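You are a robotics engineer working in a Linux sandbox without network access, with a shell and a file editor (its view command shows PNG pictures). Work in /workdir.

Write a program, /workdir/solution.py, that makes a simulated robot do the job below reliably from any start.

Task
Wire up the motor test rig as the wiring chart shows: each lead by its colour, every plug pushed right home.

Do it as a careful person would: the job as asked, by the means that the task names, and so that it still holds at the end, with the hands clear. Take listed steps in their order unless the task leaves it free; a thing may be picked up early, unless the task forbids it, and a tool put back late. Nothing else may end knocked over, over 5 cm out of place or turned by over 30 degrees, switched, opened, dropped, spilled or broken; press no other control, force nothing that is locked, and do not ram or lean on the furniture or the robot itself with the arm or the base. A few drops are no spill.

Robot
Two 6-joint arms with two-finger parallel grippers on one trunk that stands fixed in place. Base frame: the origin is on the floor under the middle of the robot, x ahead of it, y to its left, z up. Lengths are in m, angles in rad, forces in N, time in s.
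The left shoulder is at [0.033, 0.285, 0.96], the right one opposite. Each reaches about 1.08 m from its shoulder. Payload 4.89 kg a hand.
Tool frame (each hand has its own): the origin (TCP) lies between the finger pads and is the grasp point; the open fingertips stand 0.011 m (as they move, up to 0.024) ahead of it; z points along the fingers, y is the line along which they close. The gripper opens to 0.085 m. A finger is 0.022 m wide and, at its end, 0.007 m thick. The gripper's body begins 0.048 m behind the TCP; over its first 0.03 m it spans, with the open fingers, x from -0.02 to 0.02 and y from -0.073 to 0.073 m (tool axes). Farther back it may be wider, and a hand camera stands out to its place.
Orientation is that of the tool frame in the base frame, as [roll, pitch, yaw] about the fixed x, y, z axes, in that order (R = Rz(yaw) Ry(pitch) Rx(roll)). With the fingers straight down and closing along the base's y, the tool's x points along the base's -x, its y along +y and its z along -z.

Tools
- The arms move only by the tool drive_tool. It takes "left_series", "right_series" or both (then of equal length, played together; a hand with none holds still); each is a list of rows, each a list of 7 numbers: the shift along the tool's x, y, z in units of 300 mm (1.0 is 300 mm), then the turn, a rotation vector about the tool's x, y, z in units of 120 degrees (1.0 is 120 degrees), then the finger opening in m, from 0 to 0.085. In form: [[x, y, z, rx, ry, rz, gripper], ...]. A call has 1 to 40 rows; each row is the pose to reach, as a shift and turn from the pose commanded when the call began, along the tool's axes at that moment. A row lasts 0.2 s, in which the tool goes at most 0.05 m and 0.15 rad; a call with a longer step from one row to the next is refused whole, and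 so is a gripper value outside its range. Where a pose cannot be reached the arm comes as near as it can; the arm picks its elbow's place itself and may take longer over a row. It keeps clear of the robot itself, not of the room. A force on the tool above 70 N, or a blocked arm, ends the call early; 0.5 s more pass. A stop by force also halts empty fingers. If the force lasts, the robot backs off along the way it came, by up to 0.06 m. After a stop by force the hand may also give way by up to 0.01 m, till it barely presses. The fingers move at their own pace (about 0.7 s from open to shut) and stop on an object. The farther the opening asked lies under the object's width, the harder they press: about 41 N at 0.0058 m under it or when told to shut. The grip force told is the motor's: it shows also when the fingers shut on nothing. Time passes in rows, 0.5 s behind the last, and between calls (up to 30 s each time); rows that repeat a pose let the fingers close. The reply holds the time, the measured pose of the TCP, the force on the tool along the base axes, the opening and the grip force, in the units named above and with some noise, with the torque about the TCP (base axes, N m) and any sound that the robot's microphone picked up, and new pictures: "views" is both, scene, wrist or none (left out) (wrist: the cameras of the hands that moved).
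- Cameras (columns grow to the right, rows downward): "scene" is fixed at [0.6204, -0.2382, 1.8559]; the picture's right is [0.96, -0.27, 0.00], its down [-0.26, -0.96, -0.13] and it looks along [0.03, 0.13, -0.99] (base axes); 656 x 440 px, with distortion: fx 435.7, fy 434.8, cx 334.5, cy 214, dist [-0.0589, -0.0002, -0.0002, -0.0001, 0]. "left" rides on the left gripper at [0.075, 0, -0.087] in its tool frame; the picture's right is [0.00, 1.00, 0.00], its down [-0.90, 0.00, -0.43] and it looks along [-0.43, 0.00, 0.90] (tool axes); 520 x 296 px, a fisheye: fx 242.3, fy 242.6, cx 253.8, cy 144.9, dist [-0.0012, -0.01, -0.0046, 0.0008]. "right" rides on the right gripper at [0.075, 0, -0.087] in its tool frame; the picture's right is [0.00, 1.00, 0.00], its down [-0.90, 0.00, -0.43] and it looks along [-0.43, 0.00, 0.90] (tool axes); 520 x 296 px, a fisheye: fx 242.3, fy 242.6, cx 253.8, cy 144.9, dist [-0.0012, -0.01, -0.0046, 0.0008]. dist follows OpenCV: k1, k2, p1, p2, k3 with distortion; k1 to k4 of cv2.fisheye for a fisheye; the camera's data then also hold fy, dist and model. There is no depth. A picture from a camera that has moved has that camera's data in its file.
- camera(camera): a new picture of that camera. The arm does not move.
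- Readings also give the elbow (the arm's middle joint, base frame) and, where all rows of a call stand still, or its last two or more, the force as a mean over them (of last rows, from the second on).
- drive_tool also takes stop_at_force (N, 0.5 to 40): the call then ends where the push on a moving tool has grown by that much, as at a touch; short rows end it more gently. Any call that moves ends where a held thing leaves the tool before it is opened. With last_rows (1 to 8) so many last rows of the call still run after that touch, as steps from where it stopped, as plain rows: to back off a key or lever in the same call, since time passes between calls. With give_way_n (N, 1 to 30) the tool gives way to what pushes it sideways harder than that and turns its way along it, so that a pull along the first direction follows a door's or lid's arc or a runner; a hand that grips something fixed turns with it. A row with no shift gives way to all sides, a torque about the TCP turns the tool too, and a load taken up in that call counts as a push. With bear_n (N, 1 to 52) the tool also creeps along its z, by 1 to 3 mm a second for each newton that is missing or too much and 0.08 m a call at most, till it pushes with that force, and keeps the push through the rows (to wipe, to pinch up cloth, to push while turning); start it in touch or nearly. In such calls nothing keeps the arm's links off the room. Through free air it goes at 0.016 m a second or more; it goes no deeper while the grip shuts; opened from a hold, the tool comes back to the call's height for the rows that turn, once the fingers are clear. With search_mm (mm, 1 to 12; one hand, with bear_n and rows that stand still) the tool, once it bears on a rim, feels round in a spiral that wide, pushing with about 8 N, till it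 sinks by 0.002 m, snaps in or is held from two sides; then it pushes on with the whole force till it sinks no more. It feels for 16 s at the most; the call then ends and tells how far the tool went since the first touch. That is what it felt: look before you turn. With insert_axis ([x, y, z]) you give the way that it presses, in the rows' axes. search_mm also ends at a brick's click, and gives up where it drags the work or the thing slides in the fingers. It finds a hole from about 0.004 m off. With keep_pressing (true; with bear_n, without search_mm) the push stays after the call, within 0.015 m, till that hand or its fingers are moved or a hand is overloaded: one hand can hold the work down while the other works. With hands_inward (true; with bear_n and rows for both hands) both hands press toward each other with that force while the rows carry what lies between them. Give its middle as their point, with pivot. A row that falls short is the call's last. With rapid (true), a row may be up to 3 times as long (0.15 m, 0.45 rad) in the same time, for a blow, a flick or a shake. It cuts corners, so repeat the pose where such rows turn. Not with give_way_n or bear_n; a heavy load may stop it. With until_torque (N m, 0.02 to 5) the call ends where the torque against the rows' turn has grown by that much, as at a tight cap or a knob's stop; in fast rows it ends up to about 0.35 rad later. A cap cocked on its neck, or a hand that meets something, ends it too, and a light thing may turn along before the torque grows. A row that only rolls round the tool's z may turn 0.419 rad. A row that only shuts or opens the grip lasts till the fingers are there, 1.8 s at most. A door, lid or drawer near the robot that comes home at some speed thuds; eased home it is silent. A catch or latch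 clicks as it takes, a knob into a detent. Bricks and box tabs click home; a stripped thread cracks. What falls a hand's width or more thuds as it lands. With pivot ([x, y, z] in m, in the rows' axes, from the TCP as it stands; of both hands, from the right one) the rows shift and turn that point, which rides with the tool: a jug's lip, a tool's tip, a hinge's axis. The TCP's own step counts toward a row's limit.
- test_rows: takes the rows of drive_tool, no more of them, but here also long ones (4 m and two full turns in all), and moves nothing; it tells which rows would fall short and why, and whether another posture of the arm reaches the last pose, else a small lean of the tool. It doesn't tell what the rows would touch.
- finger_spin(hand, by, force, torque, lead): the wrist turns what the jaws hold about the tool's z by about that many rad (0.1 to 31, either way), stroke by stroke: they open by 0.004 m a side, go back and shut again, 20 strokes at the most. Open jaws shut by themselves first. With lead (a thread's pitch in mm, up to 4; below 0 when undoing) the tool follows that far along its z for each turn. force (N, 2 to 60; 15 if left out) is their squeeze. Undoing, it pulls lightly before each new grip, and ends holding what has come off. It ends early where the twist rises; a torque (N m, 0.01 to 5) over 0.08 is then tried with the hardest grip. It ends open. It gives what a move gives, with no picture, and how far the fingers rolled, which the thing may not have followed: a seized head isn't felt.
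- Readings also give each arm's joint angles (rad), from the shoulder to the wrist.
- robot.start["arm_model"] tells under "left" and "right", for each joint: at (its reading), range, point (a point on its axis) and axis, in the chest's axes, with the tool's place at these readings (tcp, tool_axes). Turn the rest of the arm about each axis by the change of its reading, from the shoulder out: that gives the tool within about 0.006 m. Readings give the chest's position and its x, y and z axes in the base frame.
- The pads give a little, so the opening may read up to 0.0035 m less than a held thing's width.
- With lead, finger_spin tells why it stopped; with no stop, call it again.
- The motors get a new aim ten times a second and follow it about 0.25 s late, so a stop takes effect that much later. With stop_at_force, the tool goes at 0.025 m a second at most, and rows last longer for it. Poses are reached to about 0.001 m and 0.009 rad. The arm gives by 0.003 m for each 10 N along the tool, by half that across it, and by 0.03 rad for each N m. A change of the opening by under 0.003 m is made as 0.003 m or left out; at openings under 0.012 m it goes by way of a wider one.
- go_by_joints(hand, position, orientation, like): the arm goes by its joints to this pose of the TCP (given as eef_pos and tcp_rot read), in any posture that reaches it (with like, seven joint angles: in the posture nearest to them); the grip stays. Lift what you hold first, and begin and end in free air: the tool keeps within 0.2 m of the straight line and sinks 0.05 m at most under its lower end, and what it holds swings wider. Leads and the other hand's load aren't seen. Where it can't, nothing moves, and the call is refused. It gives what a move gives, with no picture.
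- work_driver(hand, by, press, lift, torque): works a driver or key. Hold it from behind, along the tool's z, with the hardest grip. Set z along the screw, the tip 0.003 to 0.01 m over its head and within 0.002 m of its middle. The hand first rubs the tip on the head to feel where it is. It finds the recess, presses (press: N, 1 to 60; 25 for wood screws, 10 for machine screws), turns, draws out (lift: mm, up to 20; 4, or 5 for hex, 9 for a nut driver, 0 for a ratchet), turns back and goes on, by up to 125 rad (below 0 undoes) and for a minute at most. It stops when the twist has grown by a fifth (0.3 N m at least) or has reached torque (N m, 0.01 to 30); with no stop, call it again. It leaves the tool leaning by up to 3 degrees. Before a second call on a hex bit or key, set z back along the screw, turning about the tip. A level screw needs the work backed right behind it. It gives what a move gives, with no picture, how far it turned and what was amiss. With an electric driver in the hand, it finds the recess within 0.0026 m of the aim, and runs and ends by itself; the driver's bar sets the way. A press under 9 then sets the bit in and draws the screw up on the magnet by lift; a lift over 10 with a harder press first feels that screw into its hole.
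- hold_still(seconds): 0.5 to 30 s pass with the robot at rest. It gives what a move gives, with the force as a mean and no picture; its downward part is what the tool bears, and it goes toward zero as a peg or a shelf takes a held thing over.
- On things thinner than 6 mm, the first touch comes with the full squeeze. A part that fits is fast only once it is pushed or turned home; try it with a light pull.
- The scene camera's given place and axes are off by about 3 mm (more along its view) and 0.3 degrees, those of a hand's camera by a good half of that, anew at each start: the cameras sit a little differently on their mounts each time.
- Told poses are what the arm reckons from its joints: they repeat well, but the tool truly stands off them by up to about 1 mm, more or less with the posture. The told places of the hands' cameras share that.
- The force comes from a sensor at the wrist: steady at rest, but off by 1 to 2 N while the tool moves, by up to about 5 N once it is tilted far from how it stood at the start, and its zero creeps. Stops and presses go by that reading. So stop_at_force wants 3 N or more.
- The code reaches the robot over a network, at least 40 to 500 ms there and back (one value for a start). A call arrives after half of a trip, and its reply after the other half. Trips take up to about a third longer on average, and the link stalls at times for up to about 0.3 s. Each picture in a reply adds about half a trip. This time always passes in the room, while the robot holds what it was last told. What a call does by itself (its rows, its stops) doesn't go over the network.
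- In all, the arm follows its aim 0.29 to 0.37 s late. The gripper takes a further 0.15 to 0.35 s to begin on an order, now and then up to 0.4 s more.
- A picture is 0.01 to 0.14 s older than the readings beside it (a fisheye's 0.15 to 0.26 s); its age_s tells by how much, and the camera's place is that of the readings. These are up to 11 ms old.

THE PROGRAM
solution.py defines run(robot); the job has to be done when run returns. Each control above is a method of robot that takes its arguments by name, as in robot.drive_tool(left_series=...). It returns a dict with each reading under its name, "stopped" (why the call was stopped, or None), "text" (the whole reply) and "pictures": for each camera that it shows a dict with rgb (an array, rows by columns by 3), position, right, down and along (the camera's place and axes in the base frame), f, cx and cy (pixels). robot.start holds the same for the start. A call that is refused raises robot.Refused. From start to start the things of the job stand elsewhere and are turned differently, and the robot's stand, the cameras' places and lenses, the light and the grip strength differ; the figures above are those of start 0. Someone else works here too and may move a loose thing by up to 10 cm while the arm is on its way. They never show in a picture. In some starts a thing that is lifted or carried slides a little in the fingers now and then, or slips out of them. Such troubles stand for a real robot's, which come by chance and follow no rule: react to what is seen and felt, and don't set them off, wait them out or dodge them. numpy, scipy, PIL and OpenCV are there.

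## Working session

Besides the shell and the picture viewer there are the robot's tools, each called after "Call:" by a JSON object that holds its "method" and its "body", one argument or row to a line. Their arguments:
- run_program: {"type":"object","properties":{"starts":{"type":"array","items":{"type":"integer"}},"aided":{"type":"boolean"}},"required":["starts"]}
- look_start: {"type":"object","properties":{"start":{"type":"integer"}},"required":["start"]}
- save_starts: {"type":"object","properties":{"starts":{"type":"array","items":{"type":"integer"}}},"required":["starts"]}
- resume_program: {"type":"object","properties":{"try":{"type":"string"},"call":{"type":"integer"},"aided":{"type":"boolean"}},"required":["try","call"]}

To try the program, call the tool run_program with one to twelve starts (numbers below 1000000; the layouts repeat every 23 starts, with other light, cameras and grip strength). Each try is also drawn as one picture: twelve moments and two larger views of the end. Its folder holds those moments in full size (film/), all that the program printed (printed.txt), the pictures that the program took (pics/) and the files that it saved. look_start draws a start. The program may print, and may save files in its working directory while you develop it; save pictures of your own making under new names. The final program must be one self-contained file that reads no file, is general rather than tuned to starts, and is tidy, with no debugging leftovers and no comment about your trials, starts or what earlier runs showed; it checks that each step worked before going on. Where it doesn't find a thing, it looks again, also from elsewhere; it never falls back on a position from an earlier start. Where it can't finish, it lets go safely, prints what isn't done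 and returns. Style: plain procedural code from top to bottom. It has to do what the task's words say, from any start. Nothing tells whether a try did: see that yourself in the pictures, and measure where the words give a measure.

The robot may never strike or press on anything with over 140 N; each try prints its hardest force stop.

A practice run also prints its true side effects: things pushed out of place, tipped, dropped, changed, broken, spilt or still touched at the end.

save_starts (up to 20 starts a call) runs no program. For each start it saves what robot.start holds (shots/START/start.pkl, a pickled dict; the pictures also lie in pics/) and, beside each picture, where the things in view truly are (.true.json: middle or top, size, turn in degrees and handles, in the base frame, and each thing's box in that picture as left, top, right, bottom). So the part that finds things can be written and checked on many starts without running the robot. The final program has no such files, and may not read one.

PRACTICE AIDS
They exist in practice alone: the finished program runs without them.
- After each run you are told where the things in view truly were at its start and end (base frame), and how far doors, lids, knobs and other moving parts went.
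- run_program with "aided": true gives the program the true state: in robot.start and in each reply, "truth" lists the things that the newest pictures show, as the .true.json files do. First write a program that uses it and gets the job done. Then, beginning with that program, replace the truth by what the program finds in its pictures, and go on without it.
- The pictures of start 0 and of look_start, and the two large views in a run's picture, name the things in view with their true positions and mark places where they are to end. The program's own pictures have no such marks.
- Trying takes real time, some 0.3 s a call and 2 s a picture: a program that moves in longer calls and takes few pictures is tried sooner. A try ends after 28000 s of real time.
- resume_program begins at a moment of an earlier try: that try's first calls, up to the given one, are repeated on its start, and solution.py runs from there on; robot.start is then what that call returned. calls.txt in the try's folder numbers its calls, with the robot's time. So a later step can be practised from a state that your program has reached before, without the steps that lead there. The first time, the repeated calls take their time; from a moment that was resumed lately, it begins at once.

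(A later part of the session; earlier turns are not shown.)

```bash
cd /workdir && wc -l src/*.py && cat src/f_job.py
```

```text
  158 src/a_head.py
  121 src/b_arm.py
  183 src/c_see.py
  257 src/d_plug.py
   68 src/e_plan.py
  578 src/f_job.py
   71 src/z_dev.py
 1436 total
# ---------------------------------------------------------------- looking round

def facing_rig(w, along, back, up, lean):
    return before_rig(w.rig, along, back, up), tool_axes(w.rig[3], lean)


def raised(w, hand, up=0.16):
    """The hand's pose, lifted to this height above the bench if it is lower."""
    pose = w.aim[hand]
    return shifted(pose, max(0, up - from_rig(w.rig, pose[0])[2]) * UP)


def go_to(w, hand, pose):
    """Bring this hand, ajar, to a pose in free air, and the other one out of its way."""
    other = HANDS[hand == 'left']
    aside = facing_rig(w, {'left': -0.12, 'right': 0.6}[other], 0.33, 0.33, 0)
    there = drive(w, {hand: [raised(w, hand, 0.12), pose], other: [aside]}, {hand: AJAR})
    if there:
        settle(w, hand, pose)
    return there


def look_along_rig(w):
    pics = {hand: [] for hand in HANDS}
    for alongs in ((0.05, 0.39), (0.21, 0.55)):
        drive(w, {hand: [facing_rig(w, along, 0.07, 0.13, 0.45)] for hand, along in zip(HANDS, alongs)})
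        for hand in HANDS:
            pics[hand].append(look(w, hand))
    return pics


def locate_rig(w):
    """Find the rig, and measure it with each hand's own camera."""
    for x, y, z, lean in ((0.66, 0.2, 1.0, 0.55), (0.55, 0.3, 1.1, 0.6), (0.72, 0.17, 1.02, 0.3)):
        drive(w, {hand: [(np.array([x, SIDE[hand] * y, z]), tool_axes(0, lean))] for hand in HANDS})
        far = {hand: look(w, hand) for hand in HANDS}
        w.rig = guess_rig(list(far.values()))
        if w.rig is None:
            continue
        near = look_along_rig(w)
        for hand in HANDS:
            error = mount_error([far[hand], *near[hand]])
            w.mount[hand] += error
            for pic in (far[hand], *near[hand]):
                pic['position'] = pic['position'] + pic['tool'][1] @ error
            rough = fit_rig([far[hand]], w.rig)
            w.rigs[hand] = fit_rig(near[hand], w.rig if rough is None else rough)
        if all(rig is not None for rig in w.rigs.values()):
            w.rig = np.mean(list(w.rigs.values()), axis=0)
            return True
    return False


def read_chart(w):
    """Read which lead goes to each socket."""
    votes = Counter()
    for alongs, back, up in (((0.16, 0.44), 0.0, 0.27), ((0.05, 0.33), 0.0, 0.27), ((0.25, 0.53), 0.0, 0.27),
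                             ((0.1, 0.4), 0.08, 0.25), ((0.2, 0.5), 0.08, 0.3)):
        drive(w, {hand: [raised(w, hand, 0.2), facing_rig(w, along, back, up, 0.9)]
                  for hand, along in zip(HANDS, alongs)})
        for hand in HANDS:
            votes += wire_rows(look(w, hand), w.rig)
        note('chart', votes)
        for wiring, count in votes.most_common(1):
            if count >= max(8, 0.8 * sum(votes.values())):
                w.wiring = wiring
                return True
    return False


def survey(w, turn):
    """Both hands' pictures of the bench from above; each turn has its own places."""
    apart, back, up, lean = ((0.2, 0.13, 0.27, -0.1), (0.3, 0.2, 0.24, 0.05), (0.14, 0.08, 0.24, -0.1))[turn % 3]
    drive(w, {hand: [raised(w, hand), facing_rig(w, 0.3 - SIDE[hand] * apart, back, up, lean)] for hand in HANDS},
          {hand: WIDE for hand in HANDS})
    return [hide(look(w, hand), w.rig, w.plugged) for hand in HANDS]


# ---------------------------------------------------------------- taking a plug

def grasp_pose(w, hand, plug, lean, ahead=0.0, aside=0.0, up=0.0):
    """The tool's pose with its fingertips just over the bench, on both sides of this plug."""
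    R = tool_axes(plug[3], lean)
    bench = w.rigs[hand][2] - SOCKET_HEIGHT
    tip = np.r_[plug[:2], bench + 0.0012 + 0.011 * abs(np.sin(lean))] + axes_of(plug[3]) @ [ahead - 0.002, aside, up]
    return tip - tip_reach(2 * HALF_WIDTH) * R[:, 2], R


def in_the_way(cords, lean, ahead, aside, width):
    """Whether fingers so far apart meet these cords as they come down so far ahead of a plug's middle and aside."""
    x, slope = cords[:, 0] + 0.002 - ahead, cords[:, 2] * np.tan(lean)
    return np.sum((x < 0.012 - np.minimum(slope, 0)) & (x > -0.012 - np.maximum(slope, 0))
                  & (np.abs(cords[:, 1] - aside) < width / 2 + 0.0096)) > 2


def way_in(w, hand, plug, cords, leans, width=AJAR):
    """How the fingers get down to this plug: (lean, ahead, aside, shut), or None.

    They come down at the nearest place that is free of cords; if there is none for them when open, then shut.
    """
    hanging = cords[cords[:, 2] > 0.011]
    entries = sorted(ENTRIES, key=lambda entry: np.abs(entry) @ [1, 1.5] + 0.002 * (entry[0] < 0))
    leans = [lean for lean in leans if has_room(w, grasp_pose(w, hand, plug, lean))]
    for shut, lean in product((False, True), leans):
        free = (entry for entry in entries if (not in_the_way(hanging, lean, *entry, 0) if shut
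                                               else not entry[1] and not in_the_way(cords, lean, *entry, width)))
        for ahead, aside in islice(free, 6):
            poses = [grasp_pose(w, hand, plug, lean, *at) for at in ((ahead, aside), (-0.012, 0))]
            if all(has_room(w, pose) for pose in poses) and can_reach(w, hand, *poses):
                return lean, ahead, aside, shut
    return None


def best_hand(w, index, plug):
    """The hand that is best placed for this plug and socket, and the leans that suit both; none may."""
    options = []
    for hand in HANDS:
        at_socket = {lean: ease(w, hand, facing_rig(w, RING_PLACES[index], 0.022, 0.072, lean)) for lean in PLUG_LEANS}
        leans = [lean for lean in PLUG_LEANS if at_socket[lean] > 0.4 and abs(plug[3]) <= MOST_YAW
                 and way_in(w, hand, plug, NO_CORDS, [lean])]
        comfort = min(at_socket[leans[0]], ease(w, hand, grasp_pose(w, hand, plug, leans[0]))) if leans else 0
        options.append((comfort, hand, leans))
    return max(options)[1:]


def come_down(w, hand, pose):
    return (move(w, hand, shifted(pose, 0.04 * UP), shifted(pose, 0.02 * UP), step=0.02, hold=0)
            and move(w, hand, pose, step=0.003, stop_at_force=7))


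def straddle(w, hand, plug, way, width, top):
    """Bring the fingers, so far apart, down on both sides of a plug or cord so high. Tells whether they got there.

    Cords that cross it are swept off along it. Those that hang over or beside it are spread by coming in shut.
    """
    lean, ahead, aside, shut = way
    w.grip[hand] = 0 if shut else width
    if shut:
        come_down(w, hand, grasp_pose(w, hand, plug, lean, ahead, aside, top))
        if aside and not move(w, hand, grasp_pose(w, hand, plug, lean, ahead, 0, top), step=0.004, stop_at_force=5):
            return False
        set_grip(w, hand, width)
        move(w, hand, grasp_pose(w, hand, plug, lean, ahead), step=0.003, stop_at_force=7)
    else:
        come_down(w, hand, grasp_pose(w, hand, plug, lean, ahead))
    short = w.aim[hand][0][2] - grasp_pose(w, hand, plug, lean)[0][2]
    note('short', round(short, 4))
    sweep = [grasp_pose(w, hand, plug, lean, x, 0, short) for x in (-0.006 * np.sign(ahead), 0)]
    return short < 0.0055 and (not ahead or move(w, hand, *sweep, step=0.004, stop_at_force=5))


def go_up(w, hand):
    set_grip(w, hand, AJAR)
    move(w, hand, raised(w, hand, 0.12))


def holds_plug(w, hand):
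    """Whether the fingers are shut on a plug, by its flats or by its edges."""
    return any(abs(opening(w, hand) - width) < 0.001 for width in (2 * HALF_WIDTH, 2.8 * HALF_WIDTH))


def free_pin(w, hand, plug, cords):
    """Draw the held plug back if its pin lies under these cords, or may lie under the plugs in the rig.

    Tells whether it is held level; it is not if its pin has lain on the rig's base board.
    """
    along, back, _ = from_rig(w.rig, placed(plug, np.array([HALF_LENGTH + PIN, 0, 0])))
    over = (cords[:, 0] < HALF_LENGTH + PIN + 0.005) & (np.abs(cords[:, 1]) < 0.016)
    note('free', over.sum(), back.round(3))
    if over.sum() > 2 or back < 0.055:
        out = heading(plug[3])[0] + heading(w.rig[3])[0]
        move(w, hand, shifted(w.aim[hand], 0.002 * UP - 0.028 * out / np.linalg.norm(out)), step=0.004, stop_at_force=5)
    return not (back < 0.012 and BOARD_SPAN[0] < along < BOARD_SPAN[1])


def take(w, hand, colour, plug, leans, pics):
    """Take this plug by its sides. Tells 'held', 'blocked' or 'missed'."""
    if not go_to(w, hand, shifted(grasp_pose(w, hand, plug, leans[0]), 0.1 * UP)):
        return 'blocked'
    high = hide(look(w, hand), w.rig, w.plugged)
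    seen, overlap = fit_plug([high], colour, plug, [0.01, 0.01, 0.001, 0.3, 0.01])
    report(w, 'high', hand, colour, seen, overlap)
    if overlap < 0.55 or np.linalg.norm(seen[:3] - plug[:3]) > 0.008:
        return 'missed'
    plug = np.r_[seen[:2], w.rigs[hand][2] - SOCKET_HEIGHT + HALF_WIDTH, seen[3], 0]
    cords = cords_near([high, *pics], colour, plug)
    way = way_in(w, hand, plug, cords, leans)
    note('way', way and np.round(way, 3).tolist(), len(cords))
    if way is None or not straddle(w, hand, plug, way, AJAR, 2 * HALF_WIDTH):
        return 'blocked'
    low = look(w, hand)
    seen, overlap = fit_plug([low], colour, plug, [0.01, 0.01, 0.0001, 0.3, 0.003])
    report(w, 'down', hand, colour, seen, overlap)
    seen = seen if overlap > 0.7 else plug
    top = placed(seen, box(np.linspace(-0.011, 0.007, 10), (-0.004, 0, 0.004), [HALF_WIDTH]))
    note('off', (axes_of(plug[3]).T @ (seen[:3] - plug[:3])).round(4), in_all([low], [lead_share(low, colour)], top[None]).sum())
    if overlap < 0.25 or np.linalg.norm(seen[:3] - plug[:3]) > 0.006:
        return 'missed'
    if in_all([low], [lead_share(low, colour)], top[None]).sum() > 2:
        return 'blocked'
    set_grip(w, hand, 0)
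    if not holds_plug(w, hand):
        return 'missed'
    p, R = tool_pose(w, hand)
    middle = seen[:3] + (opening(w, hand) / 2 - HALF_WIDTH) * UP
    w.held = R.T @ (middle - p) * [1, 0, 1], yaw_and_lean(R)[1]
    level = free_pin(w, hand, plug, cords[cords[:, 0] > way[1] + 0.01])
    return 'held' if level and holds_plug(w, hand) else 'missed'


def tool_for(w, plug):
    """The tool's pose that puts the held plug at this pose."""
    offset, lean = w.held
    R = tool_axes(plug[3], lean)
    return plug[:3] - R @ offset, R


def held_plug(w, hand):
    p, R = tool_pose(w, hand)
    yaw, lean = yaw_and_lean(R)
    return np.r_[p + R @ w.held[0], yaw, lean - w.held[1]]


# ---------------------------------------------------------------- plugging in

def carry(w, hand, index):
    """Bring the held plug over all the cords to before its socket."""
    rig, start = w.rigs[hand], w.aim[hand]
    lifted = shifted(start, 0.095 * UP)
    near = tool_for(w, in_socket(rig, index, -0.012))
    over = shifted(tool_for(w, in_socket(rig, index, -0.03)), 0.05 * UP)
    tethered = any(w.wiring[i] == w.wiring[index] for i in w.plugged)
    guard = {'stop_at_force': 12} if tethered else {}
    if not move(w, hand, lifted, over, near, step=0.02, **guard):
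        if holds_plug(w, hand):
            put_down(w, hand, start)
        return False
    settle(w, hand, near)
    return holds_plug(w, hand)


def sits_right(w, hand, colour):
    """Whether the held plug has about kept its place in the fingers; a small slide along them is allowed for."""
    expected = held_plug(w, hand)
    seen, overlap = fit_plug([look(w, hand)], colour, expected, [0.01, 0.001, 0.0002, 0.02, 0.005])
    report(w, 'front', hand, colour, seen, overlap)
    if overlap < 0.75:
        return True
    ahead = heading(expected[3])[0]
    slide = (seen[:3] - expected[:3]) @ ahead
    w.held = w.held[0] + tool_pose(w, hand)[1].T @ (slide * ahead), w.held[1]
    return abs(slide) < 0.0065


def depth(w, hand):
    """How deep the held plug's pin stands behind the rig's face."""
    return HALF_LENGTH + PIN - from_rig(w.rigs[hand], held_plug(w, hand)[:3])[1]


def push(w, hand, to, newtons):
    """Push the held plug straight on to this depth, or till it resists so much. Tells whether it went all the way."""
    ahead = heading(w.rigs[hand][3])[0]
    free = move(w, hand, shifted(w.aim[hand], (to - depth(w, hand)) * ahead), step=0.0015, stop_at_force=newtons)
    note('push', to, newtons, free, 'depth', round(depth(w, hand) * 1000, 1), force(w, hand).round(1), w.sounds)
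    if free and np.linalg.norm(force(w, hand)) > 12:
        move(w, hand, tool_pose(w, hand))
    elif not free and to > PIN:
        # The hand gives way after a stop, and takes the plug back with it.
        move(w, hand, shifted(w.aim[hand], 0.003 * ahead), step=0.0015)
    return free


def feel_in(w, hand):
    """Get the pin's tip into the socket before it."""
    if not push(w, hand, 0.007, 10) and abs(depth(w, hand)) < 0.004:
        axis = w.aim[hand][1].T @ heading(w.rigs[hand][3])[0]
        move(w, hand, w.aim[hand], bear_n=10, search_mm=5, insert_axis=axis.tolist())
        w.aim[hand] = tool_pose(w, hand)
        note('searched', round(depth(w, hand) * 1000, 1), force(w, hand).round(1))
    return depth(w, hand) >= 0.003


def grip_at_rig(w, hand, index, gap):
    """Take a plug that stands out of its socket by this gap."""
    lean = PLUG_LEANS[0]
    w.held = tool_axes(0, lean).T @ [0.002, 0, 0.002] + [0, 0, tip_reach(2 * HALF_WIDTH)], lean
    pose = tool_for(w, in_socket(w.rigs[hand], index, PIN - gap))
    return (go_to(w, hand, shifted(pose, 0.05 * UP)) and come_down(w, hand, pose)
            and set_grip(w, hand, 0) and holds_plug(w, hand))


def push_home(w, hand, index, forces=(28, 38)):
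    """Push the held plug till it snaps home, let go, and look. One that still stands out is taken again.

    The view of the plug at home is noted: from the same place, the least slide shows later.
    """
    w.sounds.discard('snap')
    for newtons in forces:
        push(w, hand, PIN + 0.0045 * newtons / 10, min(newtons + 6, 40))
        if 'snap' not in w.sounds and depth(w, hand) < 0.013:
            return False
        set_grip(w, hand, AJAR)
        view = shifted(w.aim[hand], 0.06 * UP)
        move(w, hand, view, step=0.02)
        gap = gap_at(look(w, hand), w.wiring[index], w.rigs[hand], index)
        report(w, f'gap {gap}', hand, w.wiring[index], in_socket(w.rigs[hand], index), 0)
        if gap is None:
            w.views[index] = []
            return 'snap' in w.sounds or newtons > 30
        if gap < 0.003 and ('snap' in w.sounds or newtons > 30):
            w.views[index] = [(hand, view, gap + 0.0006)]
            return True
        if newtons == forces[-1] or not grip_at_rig(w, hand, index, gap):
            break
    return False


def inspect(w, index):
    """Look at a socket from close by, and push home a plug that stands out. Tells 'home', 'pushed' or 'open'."""
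    others = [(HANDS[int(RING_PLACES[index] > 0.3)], facing_rig(w, RING_PLACES[index] + aside, back, 0.135, 0.25), -1)
              for aside, back in ((0, 0.025), (-0.03, 0.05), (0.03, 0.0))]
    for hand, pose, limit in w.views.pop(index, []) + others:
        go_to(w, hand, pose)
        gap = gap_at(look(w, hand), w.wiring[index], w.rigs[hand], index)
        report(w, f'inspect {index} {gap} {limit}', hand, w.wiring[index], in_socket(w.rigs[hand], index), 0)
        if gap is not None and gap < limit:
            w.views[index] = [(hand, pose, limit)]
            return 'home'
        if gap is not None:
            home = grip_at_rig(w, hand, index, gap) and push_home(w, hand, index, (38, 40))
            give_back(w, hand, index, [])
            return 'pushed' if home else 'open'
    return 'open'


def check_plugs(w):
    """Inspect all the plugs in the rig; after one has been pushed, the others again."""
    w.sounds.discard('pop')
    pushed = set()
    for _ in range(3):
        states = {index: inspect(w, index) for index in sorted(w.plugged - pushed)}
        w.plugged -= {index for index, state in states.items() if state == 'open'}
        pushed = {index for index, state in states.items() if state == 'pushed'}
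        if not pushed:
            return


# ---------------------------------------------------------------- making room

def good_places(w, room, index, points):
    """How well a loose plug for this socket would lie at these points: clear of cords and rig, and near the socket."""
    along, back, _ = from_rig(w.rig, points)
    return (np.minimum(room_at(w, room, points), 0.04) - 0.15 * np.maximum(np.abs(along - RING_PLACES[index]), 0.1)
            - 0.4 * np.maximum(np.abs(back - 0.15), 0.025))


def stretch(w, index, points):
    """How far these points lie from the lead's other end, where that is plugged in; else 0."""
    ends = [in_socket(w.rig, i, -0.015)[:3] for i in w.plugged - {index} if w.wiring[i] == w.wiring[index]]
    return np.max([np.linalg.norm(points - end, axis=-1) for end in ends] + [0 * points[..., 0]], axis=0)


def put_down(w, hand, pose):
    move(w, hand, shifted(pose, max(0.04, w.aim[hand][0][2] - pose[0][2]) * UP), step=0.02, stop_at_force=12)
    come_down(w, hand, pose)
    go_up(w, hand)


def give_back(w, hand, index, pics):
    """Leave the socket. A plug that is still held is drawn back and laid on a free place of the bench."""
    if not holds_plug(w, hand):
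        return go_up(w, hand)
    rig, lean = w.rigs[hand], w.held[1]
    places = before_rig(rig, *box(RING_PLACES[index] + np.arange(-0.1, 0.101, 0.01), np.arange(0.1, 0.2, 0.01), [0]).T)
    score = good_places(w, room_map(w, pics, w.wiring[index]), index, places) - (stretch(w, index, places) > 0.36)
    poses = [grasp_pose(w, hand, np.r_[place, rig[3], 0], lean, up=0.002) for place in places[np.argsort(-score)]]
    out = shifted(w.aim[hand], -0.035 * heading(rig[3])[0])
    move(w, hand, out, shifted(out, 0.03 * UP), step=0.005)
    put_down(w, hand, next((pose for pose in poses if can_reach(w, hand, pose)), poses[0]))


def rate_pulls(w, index, room, plug, hold, far):
    """The pulls from a hold so far along the lead from the plug, the best first: (score, hold and plug after it).

    The plug goes along with a near hold, and only trails after a far one.
    The more tries have failed, the bolder and more varied are the pulls.
    """
    pulls = np.array([r * heading(a)[0] for r in (0.05, 0.08, 0.11, 0.14) for a in np.arange(24) * np.pi / 12])
    ends, arm = hold[:3] + pulls, plug[:3] - hold[:3]
    trailing = (arm - pulls) * np.minimum(1, np.linalg.norm(arm) / np.linalg.norm(arm - pulls, axis=1))[:, None]
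    places = ends + arm + (trailing - arm) * np.clip((far - 0.06) / 0.05, 0, 1)
    along, back, _ = from_rig(w.rig, ends)
    farthest = BENCH_DEPTH + np.interp(w.tries[index], [1, 5], [-0.04, 0.04])
    fit = ((back > 0.09) & (back < farthest) & (along > -0.1) & (along < 0.7)
           & (from_rig(w.rig, places)[1] < 0.2) & (np.linalg.norm(places - plug[:3], axis=1) > 0.04)
           & (pulls @ arm < 0.25 * far * np.linalg.norm(pulls, axis=1) + 1e-6)
           & (stretch(w, index, ends) <= max(stretch(w, index, hold[:3]), CORD_LENGTH - 0.04 - far)))
    way = hold[:3] + np.linspace(0.1, 1, 20)[:, None, None] * pulls
    hanging = (room_at(w, room, way) < 0.014) & (from_rig(w.rig, way)[1] < 0.16)
    whim = 0.002 * min(w.tries[index], 6) * (w.chance.normal() + w.chance.normal(size=len(ends)))
    scores = (good_places(w, room, index, places) + np.interp(room_at(w, room, hold[:3]), [0.012, 0.021], [0, 0.04])
              - 0.15 * far - 0.02 * hanging.any(axis=0) - 0.25 * np.maximum(back - 0.2, 0) + whim)
    return [(scores[k], np.r_[ends[k], hold[3:]], np.r_[places[k], plug[3:]]) for k in np.argsort(-scores) if fit[k]]


def plan_tug(w, index, plug, pics, by_its_body):
    """How to pull this plug to a better place by its lead: the hand, its hold, its way in and the shift; or None.

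    Other cords round the hold are heeded once the pictures include a close one.
    """
    colour = w.wiring[index]
    cord = trace_cord(pics, colour, plug, 50)
    room = room_map(w, pics, colour, np.r_[np.linspace(2 * plug[:3] - cord[0], cord[0], 8), cord])
    holds = [(plug, 0.0)] if by_its_body else []
    for k in range(3, len(cord) - 2, 2):
        x, y, _ = cord[k - 2] - cord[k + 2]
        if on_bench(w.rig, cord[k]):
            holds.append((np.r_[cord[k, :2], plug[2], np.arctan(y / (x + 1e-9)), 0], 0.031 + k * LINK))
    rated = [(hold, rate_pulls(w, index, room, plug, hold, far)) for hold, far in holds]
    for hold, options in sorted((r for r in rated if r[1]), key=lambda r: -r[1][0][0]):
        cords = cords_near(pics, colour, hold) if len(pics) > len(HANDS) else NO_CORDS
        ways = [(hand, way_in(w, hand, hold, cords, CORD_LEANS, AJAR if hold is plug else NARROW)) for hand in HANDS]
        ways = [(ease(w, hand, grasp_pose(w, hand, hold, way[0])) - abs(way[0]), hand, way)
                for hand, way in ways if way]
        for (_, hand, way), (_, end, after) in product(sorted(ways)[::-1], options[:16]):
            path = [grasp_pose(w, hand, pose, way[0]) for pose in np.linspace(hold, end, 5)]
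            if (all(has_room(w, pose) for pose in path) and can_reach(w, hand, path[-1])
                    and (w.tries[index] % 3 == 2 or best_hand(w, index, after)[1])):
                note('tug', hand, way[0], hold.round(3), end.round(3), 'after', after.round(3), len(cord), np.round(way, 3))
                return hand, hold, way, end[:3] - hold[:3]
    return None


def pinch(w, hand, hold, way, width=NARROW, top=0.009):
    """Shut the very fingertips on a cord or plug that lies on the bench, and raise it a little."""
    if not straddle(w, hand, hold, way, width, top):
        return False
    start = w.aim[hand]
    move(w, hand, shifted(start, -0.004 * UP), step=0.0006, stop_at_force=4)
    set_grip(w, hand, 0)
    note('cord', opening(w, hand))
    return ((opening(w, hand) < HALF_WIDTH or width > NARROW and holds_plug(w, hand))
            and move(w, hand, shifted(start, 0.005 * UP), step=0.004, hold=0, stop_at_force=5))


def draw_out(w, index, plug, pics, by_its_body=False):
    """Pull a plug that cannot be taken where it lies to a better place."""
    for closer in (True, False):
        tug = plan_tug(w, index, plug, pics, by_its_body)
        if tug is None:
            return
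        hand, hold, way, pull = tug
        if not go_to(w, hand, grasp_pose(w, hand, hold, way[0], up=0.1)):
            return
        if closer:
            pics = [hide(look(w, hand), w.rig, w.plugged), *pics]
    if pinch(w, hand, hold, way, *((AJAR, 2 * HALF_WIDTH) if hold is plug else ())):
        move(w, hand, shifted(w.aim[hand], pull), step=0.004, stop_at_force=5)
    go_up(w, hand)


def turn_round(w, index, plug, pics):
    """Take a plug that points away from the rig from its pin's side, and lay it down pointing along the rig."""
    colour = w.wiring[index]
    side = 1 if w.wiring.index(colour) < index else -1
    hold = plug - [0, 0, 0, np.pi * np.sign(plug[3]), 0]
    end = np.r_[before_rig(w.rig, from_rig(w.rig, plug[:3])[0] + 0.04 * side, 0.16, 0), w.rig[3] + 1.9 * side, 0]
    hand = max(HANDS, key=lambda hand: min(ease(w, hand, grasp_pose(w, hand, at, 0)) for at in (hold, end)))
    if not way_in(w, hand, hold, NO_CORDS, [0]) or not go_to(w, hand, grasp_pose(w, hand, hold, 0, up=0.1)):
        return
    cords = cords_near([hide(look(w, hand), w.rig, w.plugged), *pics], colour, plug) * [-1, -1, 1]
    way = way_in(w, hand, hold, cords, [0])
    note('turn', hand, way)
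    if way and pinch(w, hand, hold, way, AJAR, 2 * HALF_WIDTH):
        path = [grasp_pose(w, hand, at, 0, up=up) for at, up in ((hold, 0.03), (end, 0.03), (end, 0.003))]
        move(w, hand, *path, step=0.01, stop_at_force=5)
    go_up(w, hand)


def haul_up(w, colour, hold):
    """Lift a lead that hangs over the bench's edge till its plug is clear of it, and lay it along the bench."""
    along = from_rig(w.rig, hold[:3])[0]
    hand, side = HANDS[int(along > 0.3)], 1 if along < 0.3 else -1
    if not go_to(w, hand, grasp_pose(w, hand, hold, 0, up=0.1)):
        return
    holds = [hold, *edge_crossings(w, [look(w, hand)], colour)]
    hold = min(holds[1:] or holds, key=lambda other: np.linalg.norm(other[:3] - hold[:3]))
    note('haul', hold.round(3))
    if pinch(w, hand, hold, (0, 0, 0, False)):
        path = [(before_rig(w.rig, along + side * aside, back, up), tool_axes(w.rig[3] + side * yaw, 0))
                for aside, back, up, yaw in ((0, 0.21, 0.14, 0), (0.03, 0.13, 0.24, 0), (0.03, 0.13, 0.22, 1.7),
                                             (-0.06, 0.14, 0.04, 1.7))]
        if not move(w, hand, *path, step=0.01, stop_at_force=5):
            move(w, hand, path[-1], step=0.01, stop_at_force=5)
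    go_up(w, hand)


def seek(w, index):
    """Find a plug that does not show on the bench: it is in its socket, or where its cord goes out of sight."""
    if inspect(w, index) != 'open':
        w.plugged.add(index)
        return
    colour = w.wiring[index]
    pics = survey(w, w.tries[index] % 2)
    crossings = edge_crossings(w, pics, colour)
    ends = [end for end in cord_ends(w, pics, colour) if not 0 < stretch(w, index, end[:3]) < 0.07]
    note('ends', np.round(ends, 3).tolist(), 'crossings', np.round(crossings, 3).tolist())
    if len(crossings) % 2:
        haul_up(w, colour, crossings[w.chance.integers(len(crossings))])
    elif ends:
        draw_out(w, index, ends[w.chance.integers(min(len(ends), 1 + w.tries[index]))], pics)


# ---------------------------------------------------------------- the job

def connect(w, index, plug, pics):
    """One try at bringing this plug into this socket."""
    colour = w.wiring[index]
    if abs(plug[3]) > MOST_YAW and w.tries[index] % 3 < 2:
        return turn_round(w, index, plug, pics)
    hand, leans = best_hand(w, index, plug)
    result = take(w, hand, colour, plug, leans, pics) if leans else 'blocked'
    note('take', result, leans)
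    if result != 'held':
        go_up(w, hand)
        if result == 'blocked' or w.tries[index] % 3 == 2:
            draw_out(w, index, plug, pics, by_its_body=not leans and abs(plug[3]) < 1.5 and w.tries[index] % 2 == 0)
        return
    if carry(w, hand, index) and sits_right(w, hand, colour) and feel_in(w, hand) and push_home(w, hand, index):
        w.plugged.add(index)
    else:
        give_back(w, hand, index, pics)


def wire_up(w):
    """Fill the sockets one by one, till a last look finds every plug home."""
    setbacks = 0
    for _ in range(ROUNDS):
        pics = survey(w, setbacks)
        waiting = open_sockets(w)
        plugs = pair_up(w, {colour: loose_plugs(pics, colour, w.rig) for colour in {w.wiring[i] for i in waiting}})
        note('ROUND', _, 'missing', set(waiting) - set(plugs), 'tries', dict(w.tries))
        if plugs:
            index = next_socket(w, plugs)
            note('socket', index, w.wiring[index], plugs[index].round(3))
            connect(w, index, plugs[index], pics)
            w.tries[index] += 1
        elif setbacks % 3 == 2:
            index = min(waiting, key=lambda i: w.tries[i])
            seek(w, index)
            w.tries[index] += 1
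        setbacks = setbacks + 1 if open_sockets(w) == waiting else 0
        if not open_sockets(w) or 'pop' in w.sounds:
            check_plugs(w)
        if not open_sockets(w):
            return


def run(robot):
    w = SimpleNamespace(robot=robot, now=robot.start, rig=None, rigs={}, wiring=None, plugged=set(), tries=Counter(),
                        held=None, sounds=set(), views={}, chance=np.random.default_rng(0),
                        grip={hand: WIDE for hand in HANDS}, mount={hand: np.zeros(3) for hand in HANDS})
    w.aim = {hand: tool_pose(w, hand) for hand in HANDS}
    if not locate_rig(w):
        print('Nothing is wired: the rig was not found.')
        return
    note('rig', w.rigs, w.mount)
    if not read_chart(w):
        print('Nothing is wired: the chart could not be read.')
        return
    wire_up(w)
    drive(w, {hand: [raised(w, hand, 0.28)] for hand in HANDS}, {hand: WIDE for hand in HANDS})
    for index in open_sockets(w):
        print(f'Not done: socket {index + 1} from the left lacks its {w.wiring[index]} plug.')
    if not open_sockets(w):
        print('All ten plugs are home.')
```

```bash
cd /workdir && cat src/e_*.py; cat src/z_dev.py; cat build.sh
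```

```text
# ---------------------------------------------------------------- the order of work

def cord_between(one, other):
    """Roughly how a lead lies between two plugs."""
    t = np.linspace(0, 1, 60)[:, None]
    a, b = (placed(plug, np.array([[0.017, 0, 0], [-0.031, 0, 0], [-1.031, 0, 0]])) for plug in (one, other))
    apart = b[1] - a[1]
    splay = apart / np.linalg.norm(apart) * max(0.0, 0.5 - 2 * np.linalg.norm(apart))
    for size in np.arange(0.02, 0.32, 0.01):
        curve = ((1 - t) ** 3 * a[1] + 3 * t * (1 - t) ** 2 * (a[1] + size * (a[2] - a[1] - splay))
                 + 3 * t * t * (1 - t) * (b[1] + size * (b[2] - b[1] + splay)) + t ** 3 * b[1])
        if np.linalg.norm(np.diff(curve, axis=0), axis=1).sum() > CORD_LENGTH:
            break
    return np.r_[np.linspace(a[0], a[1], 6), curve, np.linspace(b[1], b[0], 6)]


def pair_up(w, loose):
    """A loose plug for each open socket, so that no lead's ends cross."""
    plugs = {}
    for colour, found in loose.items():
        sockets = [i for i in open_sockets(w) if w.wiring[i] == colour]
        found = sorted(found[:len(sockets)], key=lambda plug: from_rig(w.rig, plug[:3])[0])
        if len(found) == 1:
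            sockets.sort(key=lambda i: abs(RING_PLACES[i] - from_rig(w.rig, found[0][:3])[0]))
        plugs.update(zip(sockets, found))
    return plugs


def next_socket(w, plugs):
    """The socket to fill first, in the order that drags and lays the fewest cords over plugs still to be taken.

    A plug stays where it lies when its mate is carried off, but turns its tail after it.
    A socket that has given trouble makes way for the others.
    """
    mate = {i: j for i, j in permutations(range(len(w.wiring)), 2) if w.wiring[i] == w.wiring[j]}
    along = {i: from_rig(w.rig, plug[:3])[0] for i, plug in plugs.items()}

    def end(i, done, mate_done):
        if done or i not in plugs:
            return in_socket(w.rig, i)
        apart = RING_PLACES[mate[i]] - along[i]
        turn = np.interp(abs(apart), [0.12, 0.24], [0, mate_done]) * (w.rig[3] + np.sign(apart) - plugs[i][3])
        return plugs[i] + [0, 0, 0, turn, 0]

    @lru_cache(None)
    def covers(i, done, mate_done, j):
        cord = cord_between(end(i, done, mate_done), end(mate[i], mate_done, done))
        return np.exp(-(np.linalg.norm((cord - plugs[j][:3])[:, :2], axis=1).min() / 0.03) ** 2)

    def cost(j, left):
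        low, high = sorted((along[j], RING_PLACES[j]))
        passed = sum(0.3 if k == mate[j] else 0.4 if mate[j] in left else 0.6
                     for k in left - {j} if low - 0.02 < along[k] < high + 0.02)
        return passed + sum(covers(i, i not in left, mate[i] not in left, j) for i in mate
                            if i < mate[i] and j not in (i, mate[i]) and not {i, mate[i]} <= left)

    @lru_cache(None)
    def best(left):
        return min((cost(j, left) + best(left - {j}) for j in left), default=0)

    every = frozenset(plugs)
    return min(every, key=lambda j: cost(j, every) + best(every - {j}) + 0.4 * (w.tries[j] // 3))


def open_sockets(w):
    return [i for i in range(len(w.wiring)) if i not in w.plugged]


import pickle, time, traceback
ROUNDS = 30
_look, _run, _drive = look, run, drive
DEV = SimpleNamespace(n=0, truth=[], log=None, t=time.time())
np.set_printoptions(suppress=True, linewidth=250)


def note(*a):
    if DEV.log is None: DEV.log = open('log.txt', 'w')
    print(*a, file=DEV.log, flush=True)


class Tap:
    def __init__(self, robot):
        self.r, self.start, self.Refused, self.calls = robot, robot.start, robot.Refused, 0
    def __getattr__(self, name):
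        def call(**kw):
            out = getattr(self.r, name)(**kw)
            self.calls += 1
            if name == 'camera': DEV.truth = out.get('truth') or []
            extra = [l for l in out['text'].split('\n') if any(k in l for k in ('sound', 'heard', 'click', 'thud', 'short', 'microphone'))]
            if extra: note('      TEXT', extra, repr(out.get('heard')))
            return out
        return call


def drive(w, paths, grips=None, **kw):
    want = {h: p[-1] for h, p in paths.items()}
    ok = _drive(w, paths, grips, **kw)
    text = f"      c{w.robot.calls} t{w.now['clock']:.1f}"
    for h in paths:
        p, R = tool_pose(w, h)
        text += f" {h[0]} {p.round(3)} e{((p - want[h][0]) * 1000).round(1)} r{(Rotation.from_matrix(R @ want[h][1].T).as_rotvec() * 1000).round(0)} F{force(w, h).round(0)} w{opening(w, h):.4f}"
    note(text, '' if ok else w.now['stopped'][:90])
    return ok


def true_plugs(colour=None):
    out = []
    for t in DEV.truth:
        if t['name'].endswith('plug') and (colour is None or t['name'].startswith(colour)):
            yaw = np.radians(t.get('yaw', 0) + 90); pitch = np.radians(90 - t.get('tilt', 90))
            out.append(np.r_[t['centre'] - 0.009 * axes_of(yaw, pitch)[:, 0], yaw, pitch])
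    return out


def look(w, hand):
    pic = _look(w, hand)
    DEV.n += 1
    pickle.dump(dict({k: v for k, v in pic.items() if k not in ('log', 'clear')}, truth=DEV.truth, hand=hand, clock=w.now['clock'],
                     rig=w.rig, rigs=w.rigs, plugged=set(w.plugged), held=w.held, call=w.robot.calls), open(f'p{DEV.n:03d}.pkl', 'wb'))
    return pic


def report(w, tag, hand, colour, plug, overlap):
    text = f"  p{DEV.n:03d} {tag} {hand[0]} {colour} {np.round(plug, 3)} ov {overlap:.2f}"
    T = true_plugs(colour)
    if T:
        t = min(T, key=lambda t: np.linalg.norm(t[:3] - plug[:3]))
        err = lambda p: np.r_[axes_of(t[3]).T @ (p[:3] - t[:3]) * 1000, np.degrees(wrap(p[3:] - t[3:]))].round(1)
        text += f' err {err(plug)}'
        if tag == 'front': text += f' held-err {err(held_plug(w, hand))}'
    note(text)


def run(robot):
    try:
        _run(Tap(robot))
    except Exception:
        note(traceback.format_exc()); print(traceback.format_exc()[-600:])
    note('real time', round(time.time() - DEV.t))
#!/bin/bash
cd /workdir
if [ "$1" = final ]; then cat src/[a-y]_*.py | grep -Ev '^\s*(note|report)\(' | sed -e :a -e '/^\n*$/{$d;N;ba' -e '}' > solution.py; else cat src/[a-z]_*.py > solution.py; fi
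python3 -m py_compile solution.py
```

View /workdir/runs/020_start1009/film.png

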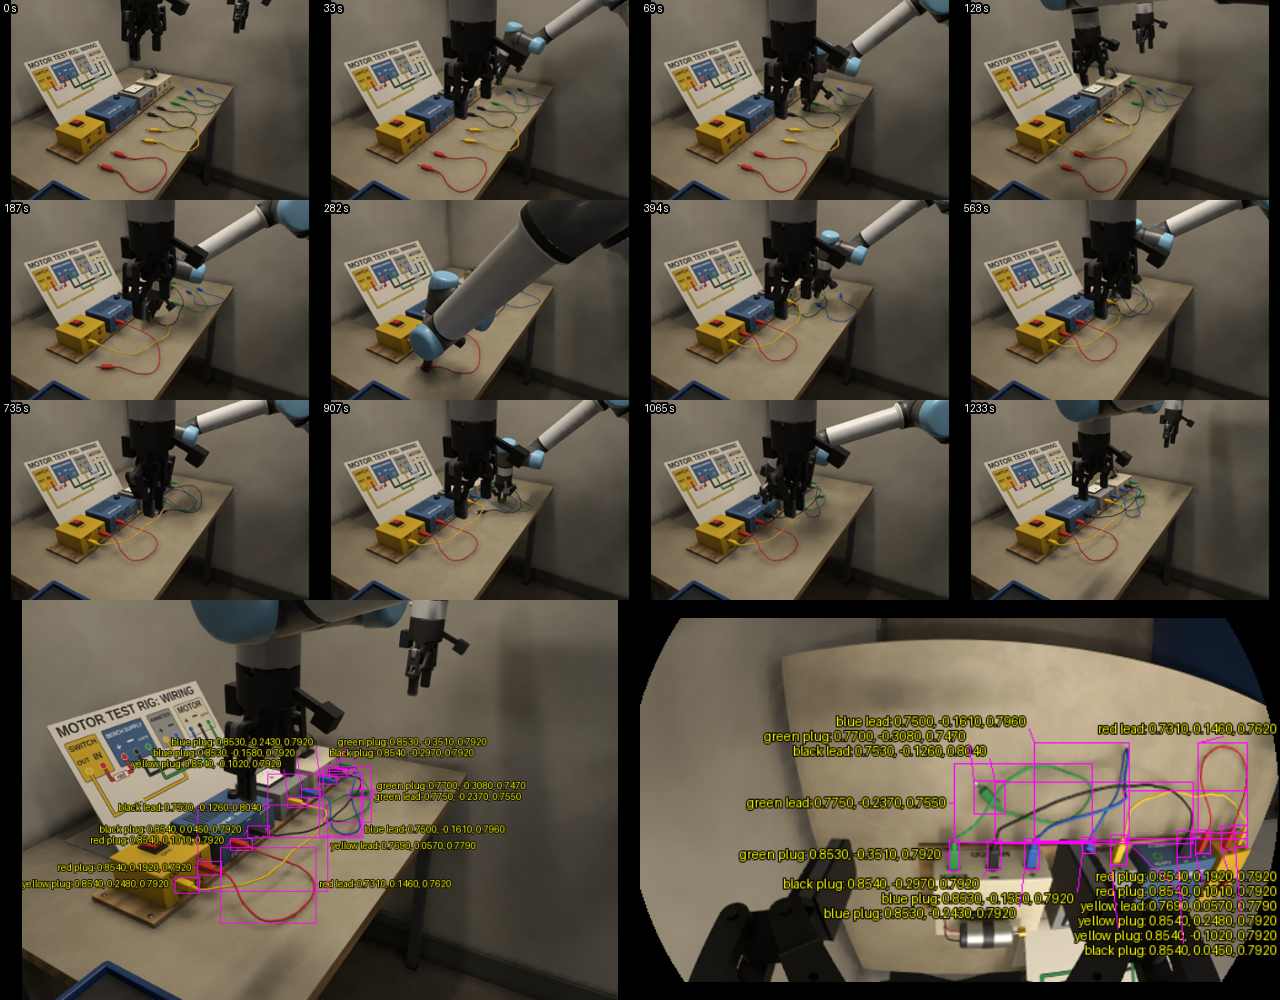

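```bash
cd /workdir && ls runs/020_start1009/pics | wc -l && ls runs/020_start1009/pics | head -20 && head -5 runs/020_start1009/calls.txt | cut -c1-300 && grep -n -i -E "stop|force" runs/020_start1009/calls.txt | cut -c1-220 | head -20; cat runs/020_start1009/pics/$(ls runs/020_start1009/pics | grep json | sed -n 20p)
```

```text
494
000_left.json
000_left.png
000_right.json
000_right.png
000_scene.json
000_scene.png
002_left.json
002_left.png
003_right.json
003_right.png
006_left.json
006_left.png
007_right.json
007_right.png
009_left.json
009_left.png
010_right.json
010_right.png
013_left.json
013_left.png
1 2.2 s drive_tool
2 2.4 s camera
3 2.8 s camera
4 5.2 s drive_tool
5 5.3 s camera
{"position": [0.698, -0.1331, 0.935], "right": [0.0841, 0.9965, 0.0024], "down": [0.7663, -0.0662, 0.6391], "along": [0.637, -0.052, -0.7691], "f": 242.3, "cx": 253.8, "cy": 144.9, "fy": 242.6, "dist": [-0.0012, -0.01, -0.0046, 0.0008], "model": "fisheye", "age_s": 0.194}
```

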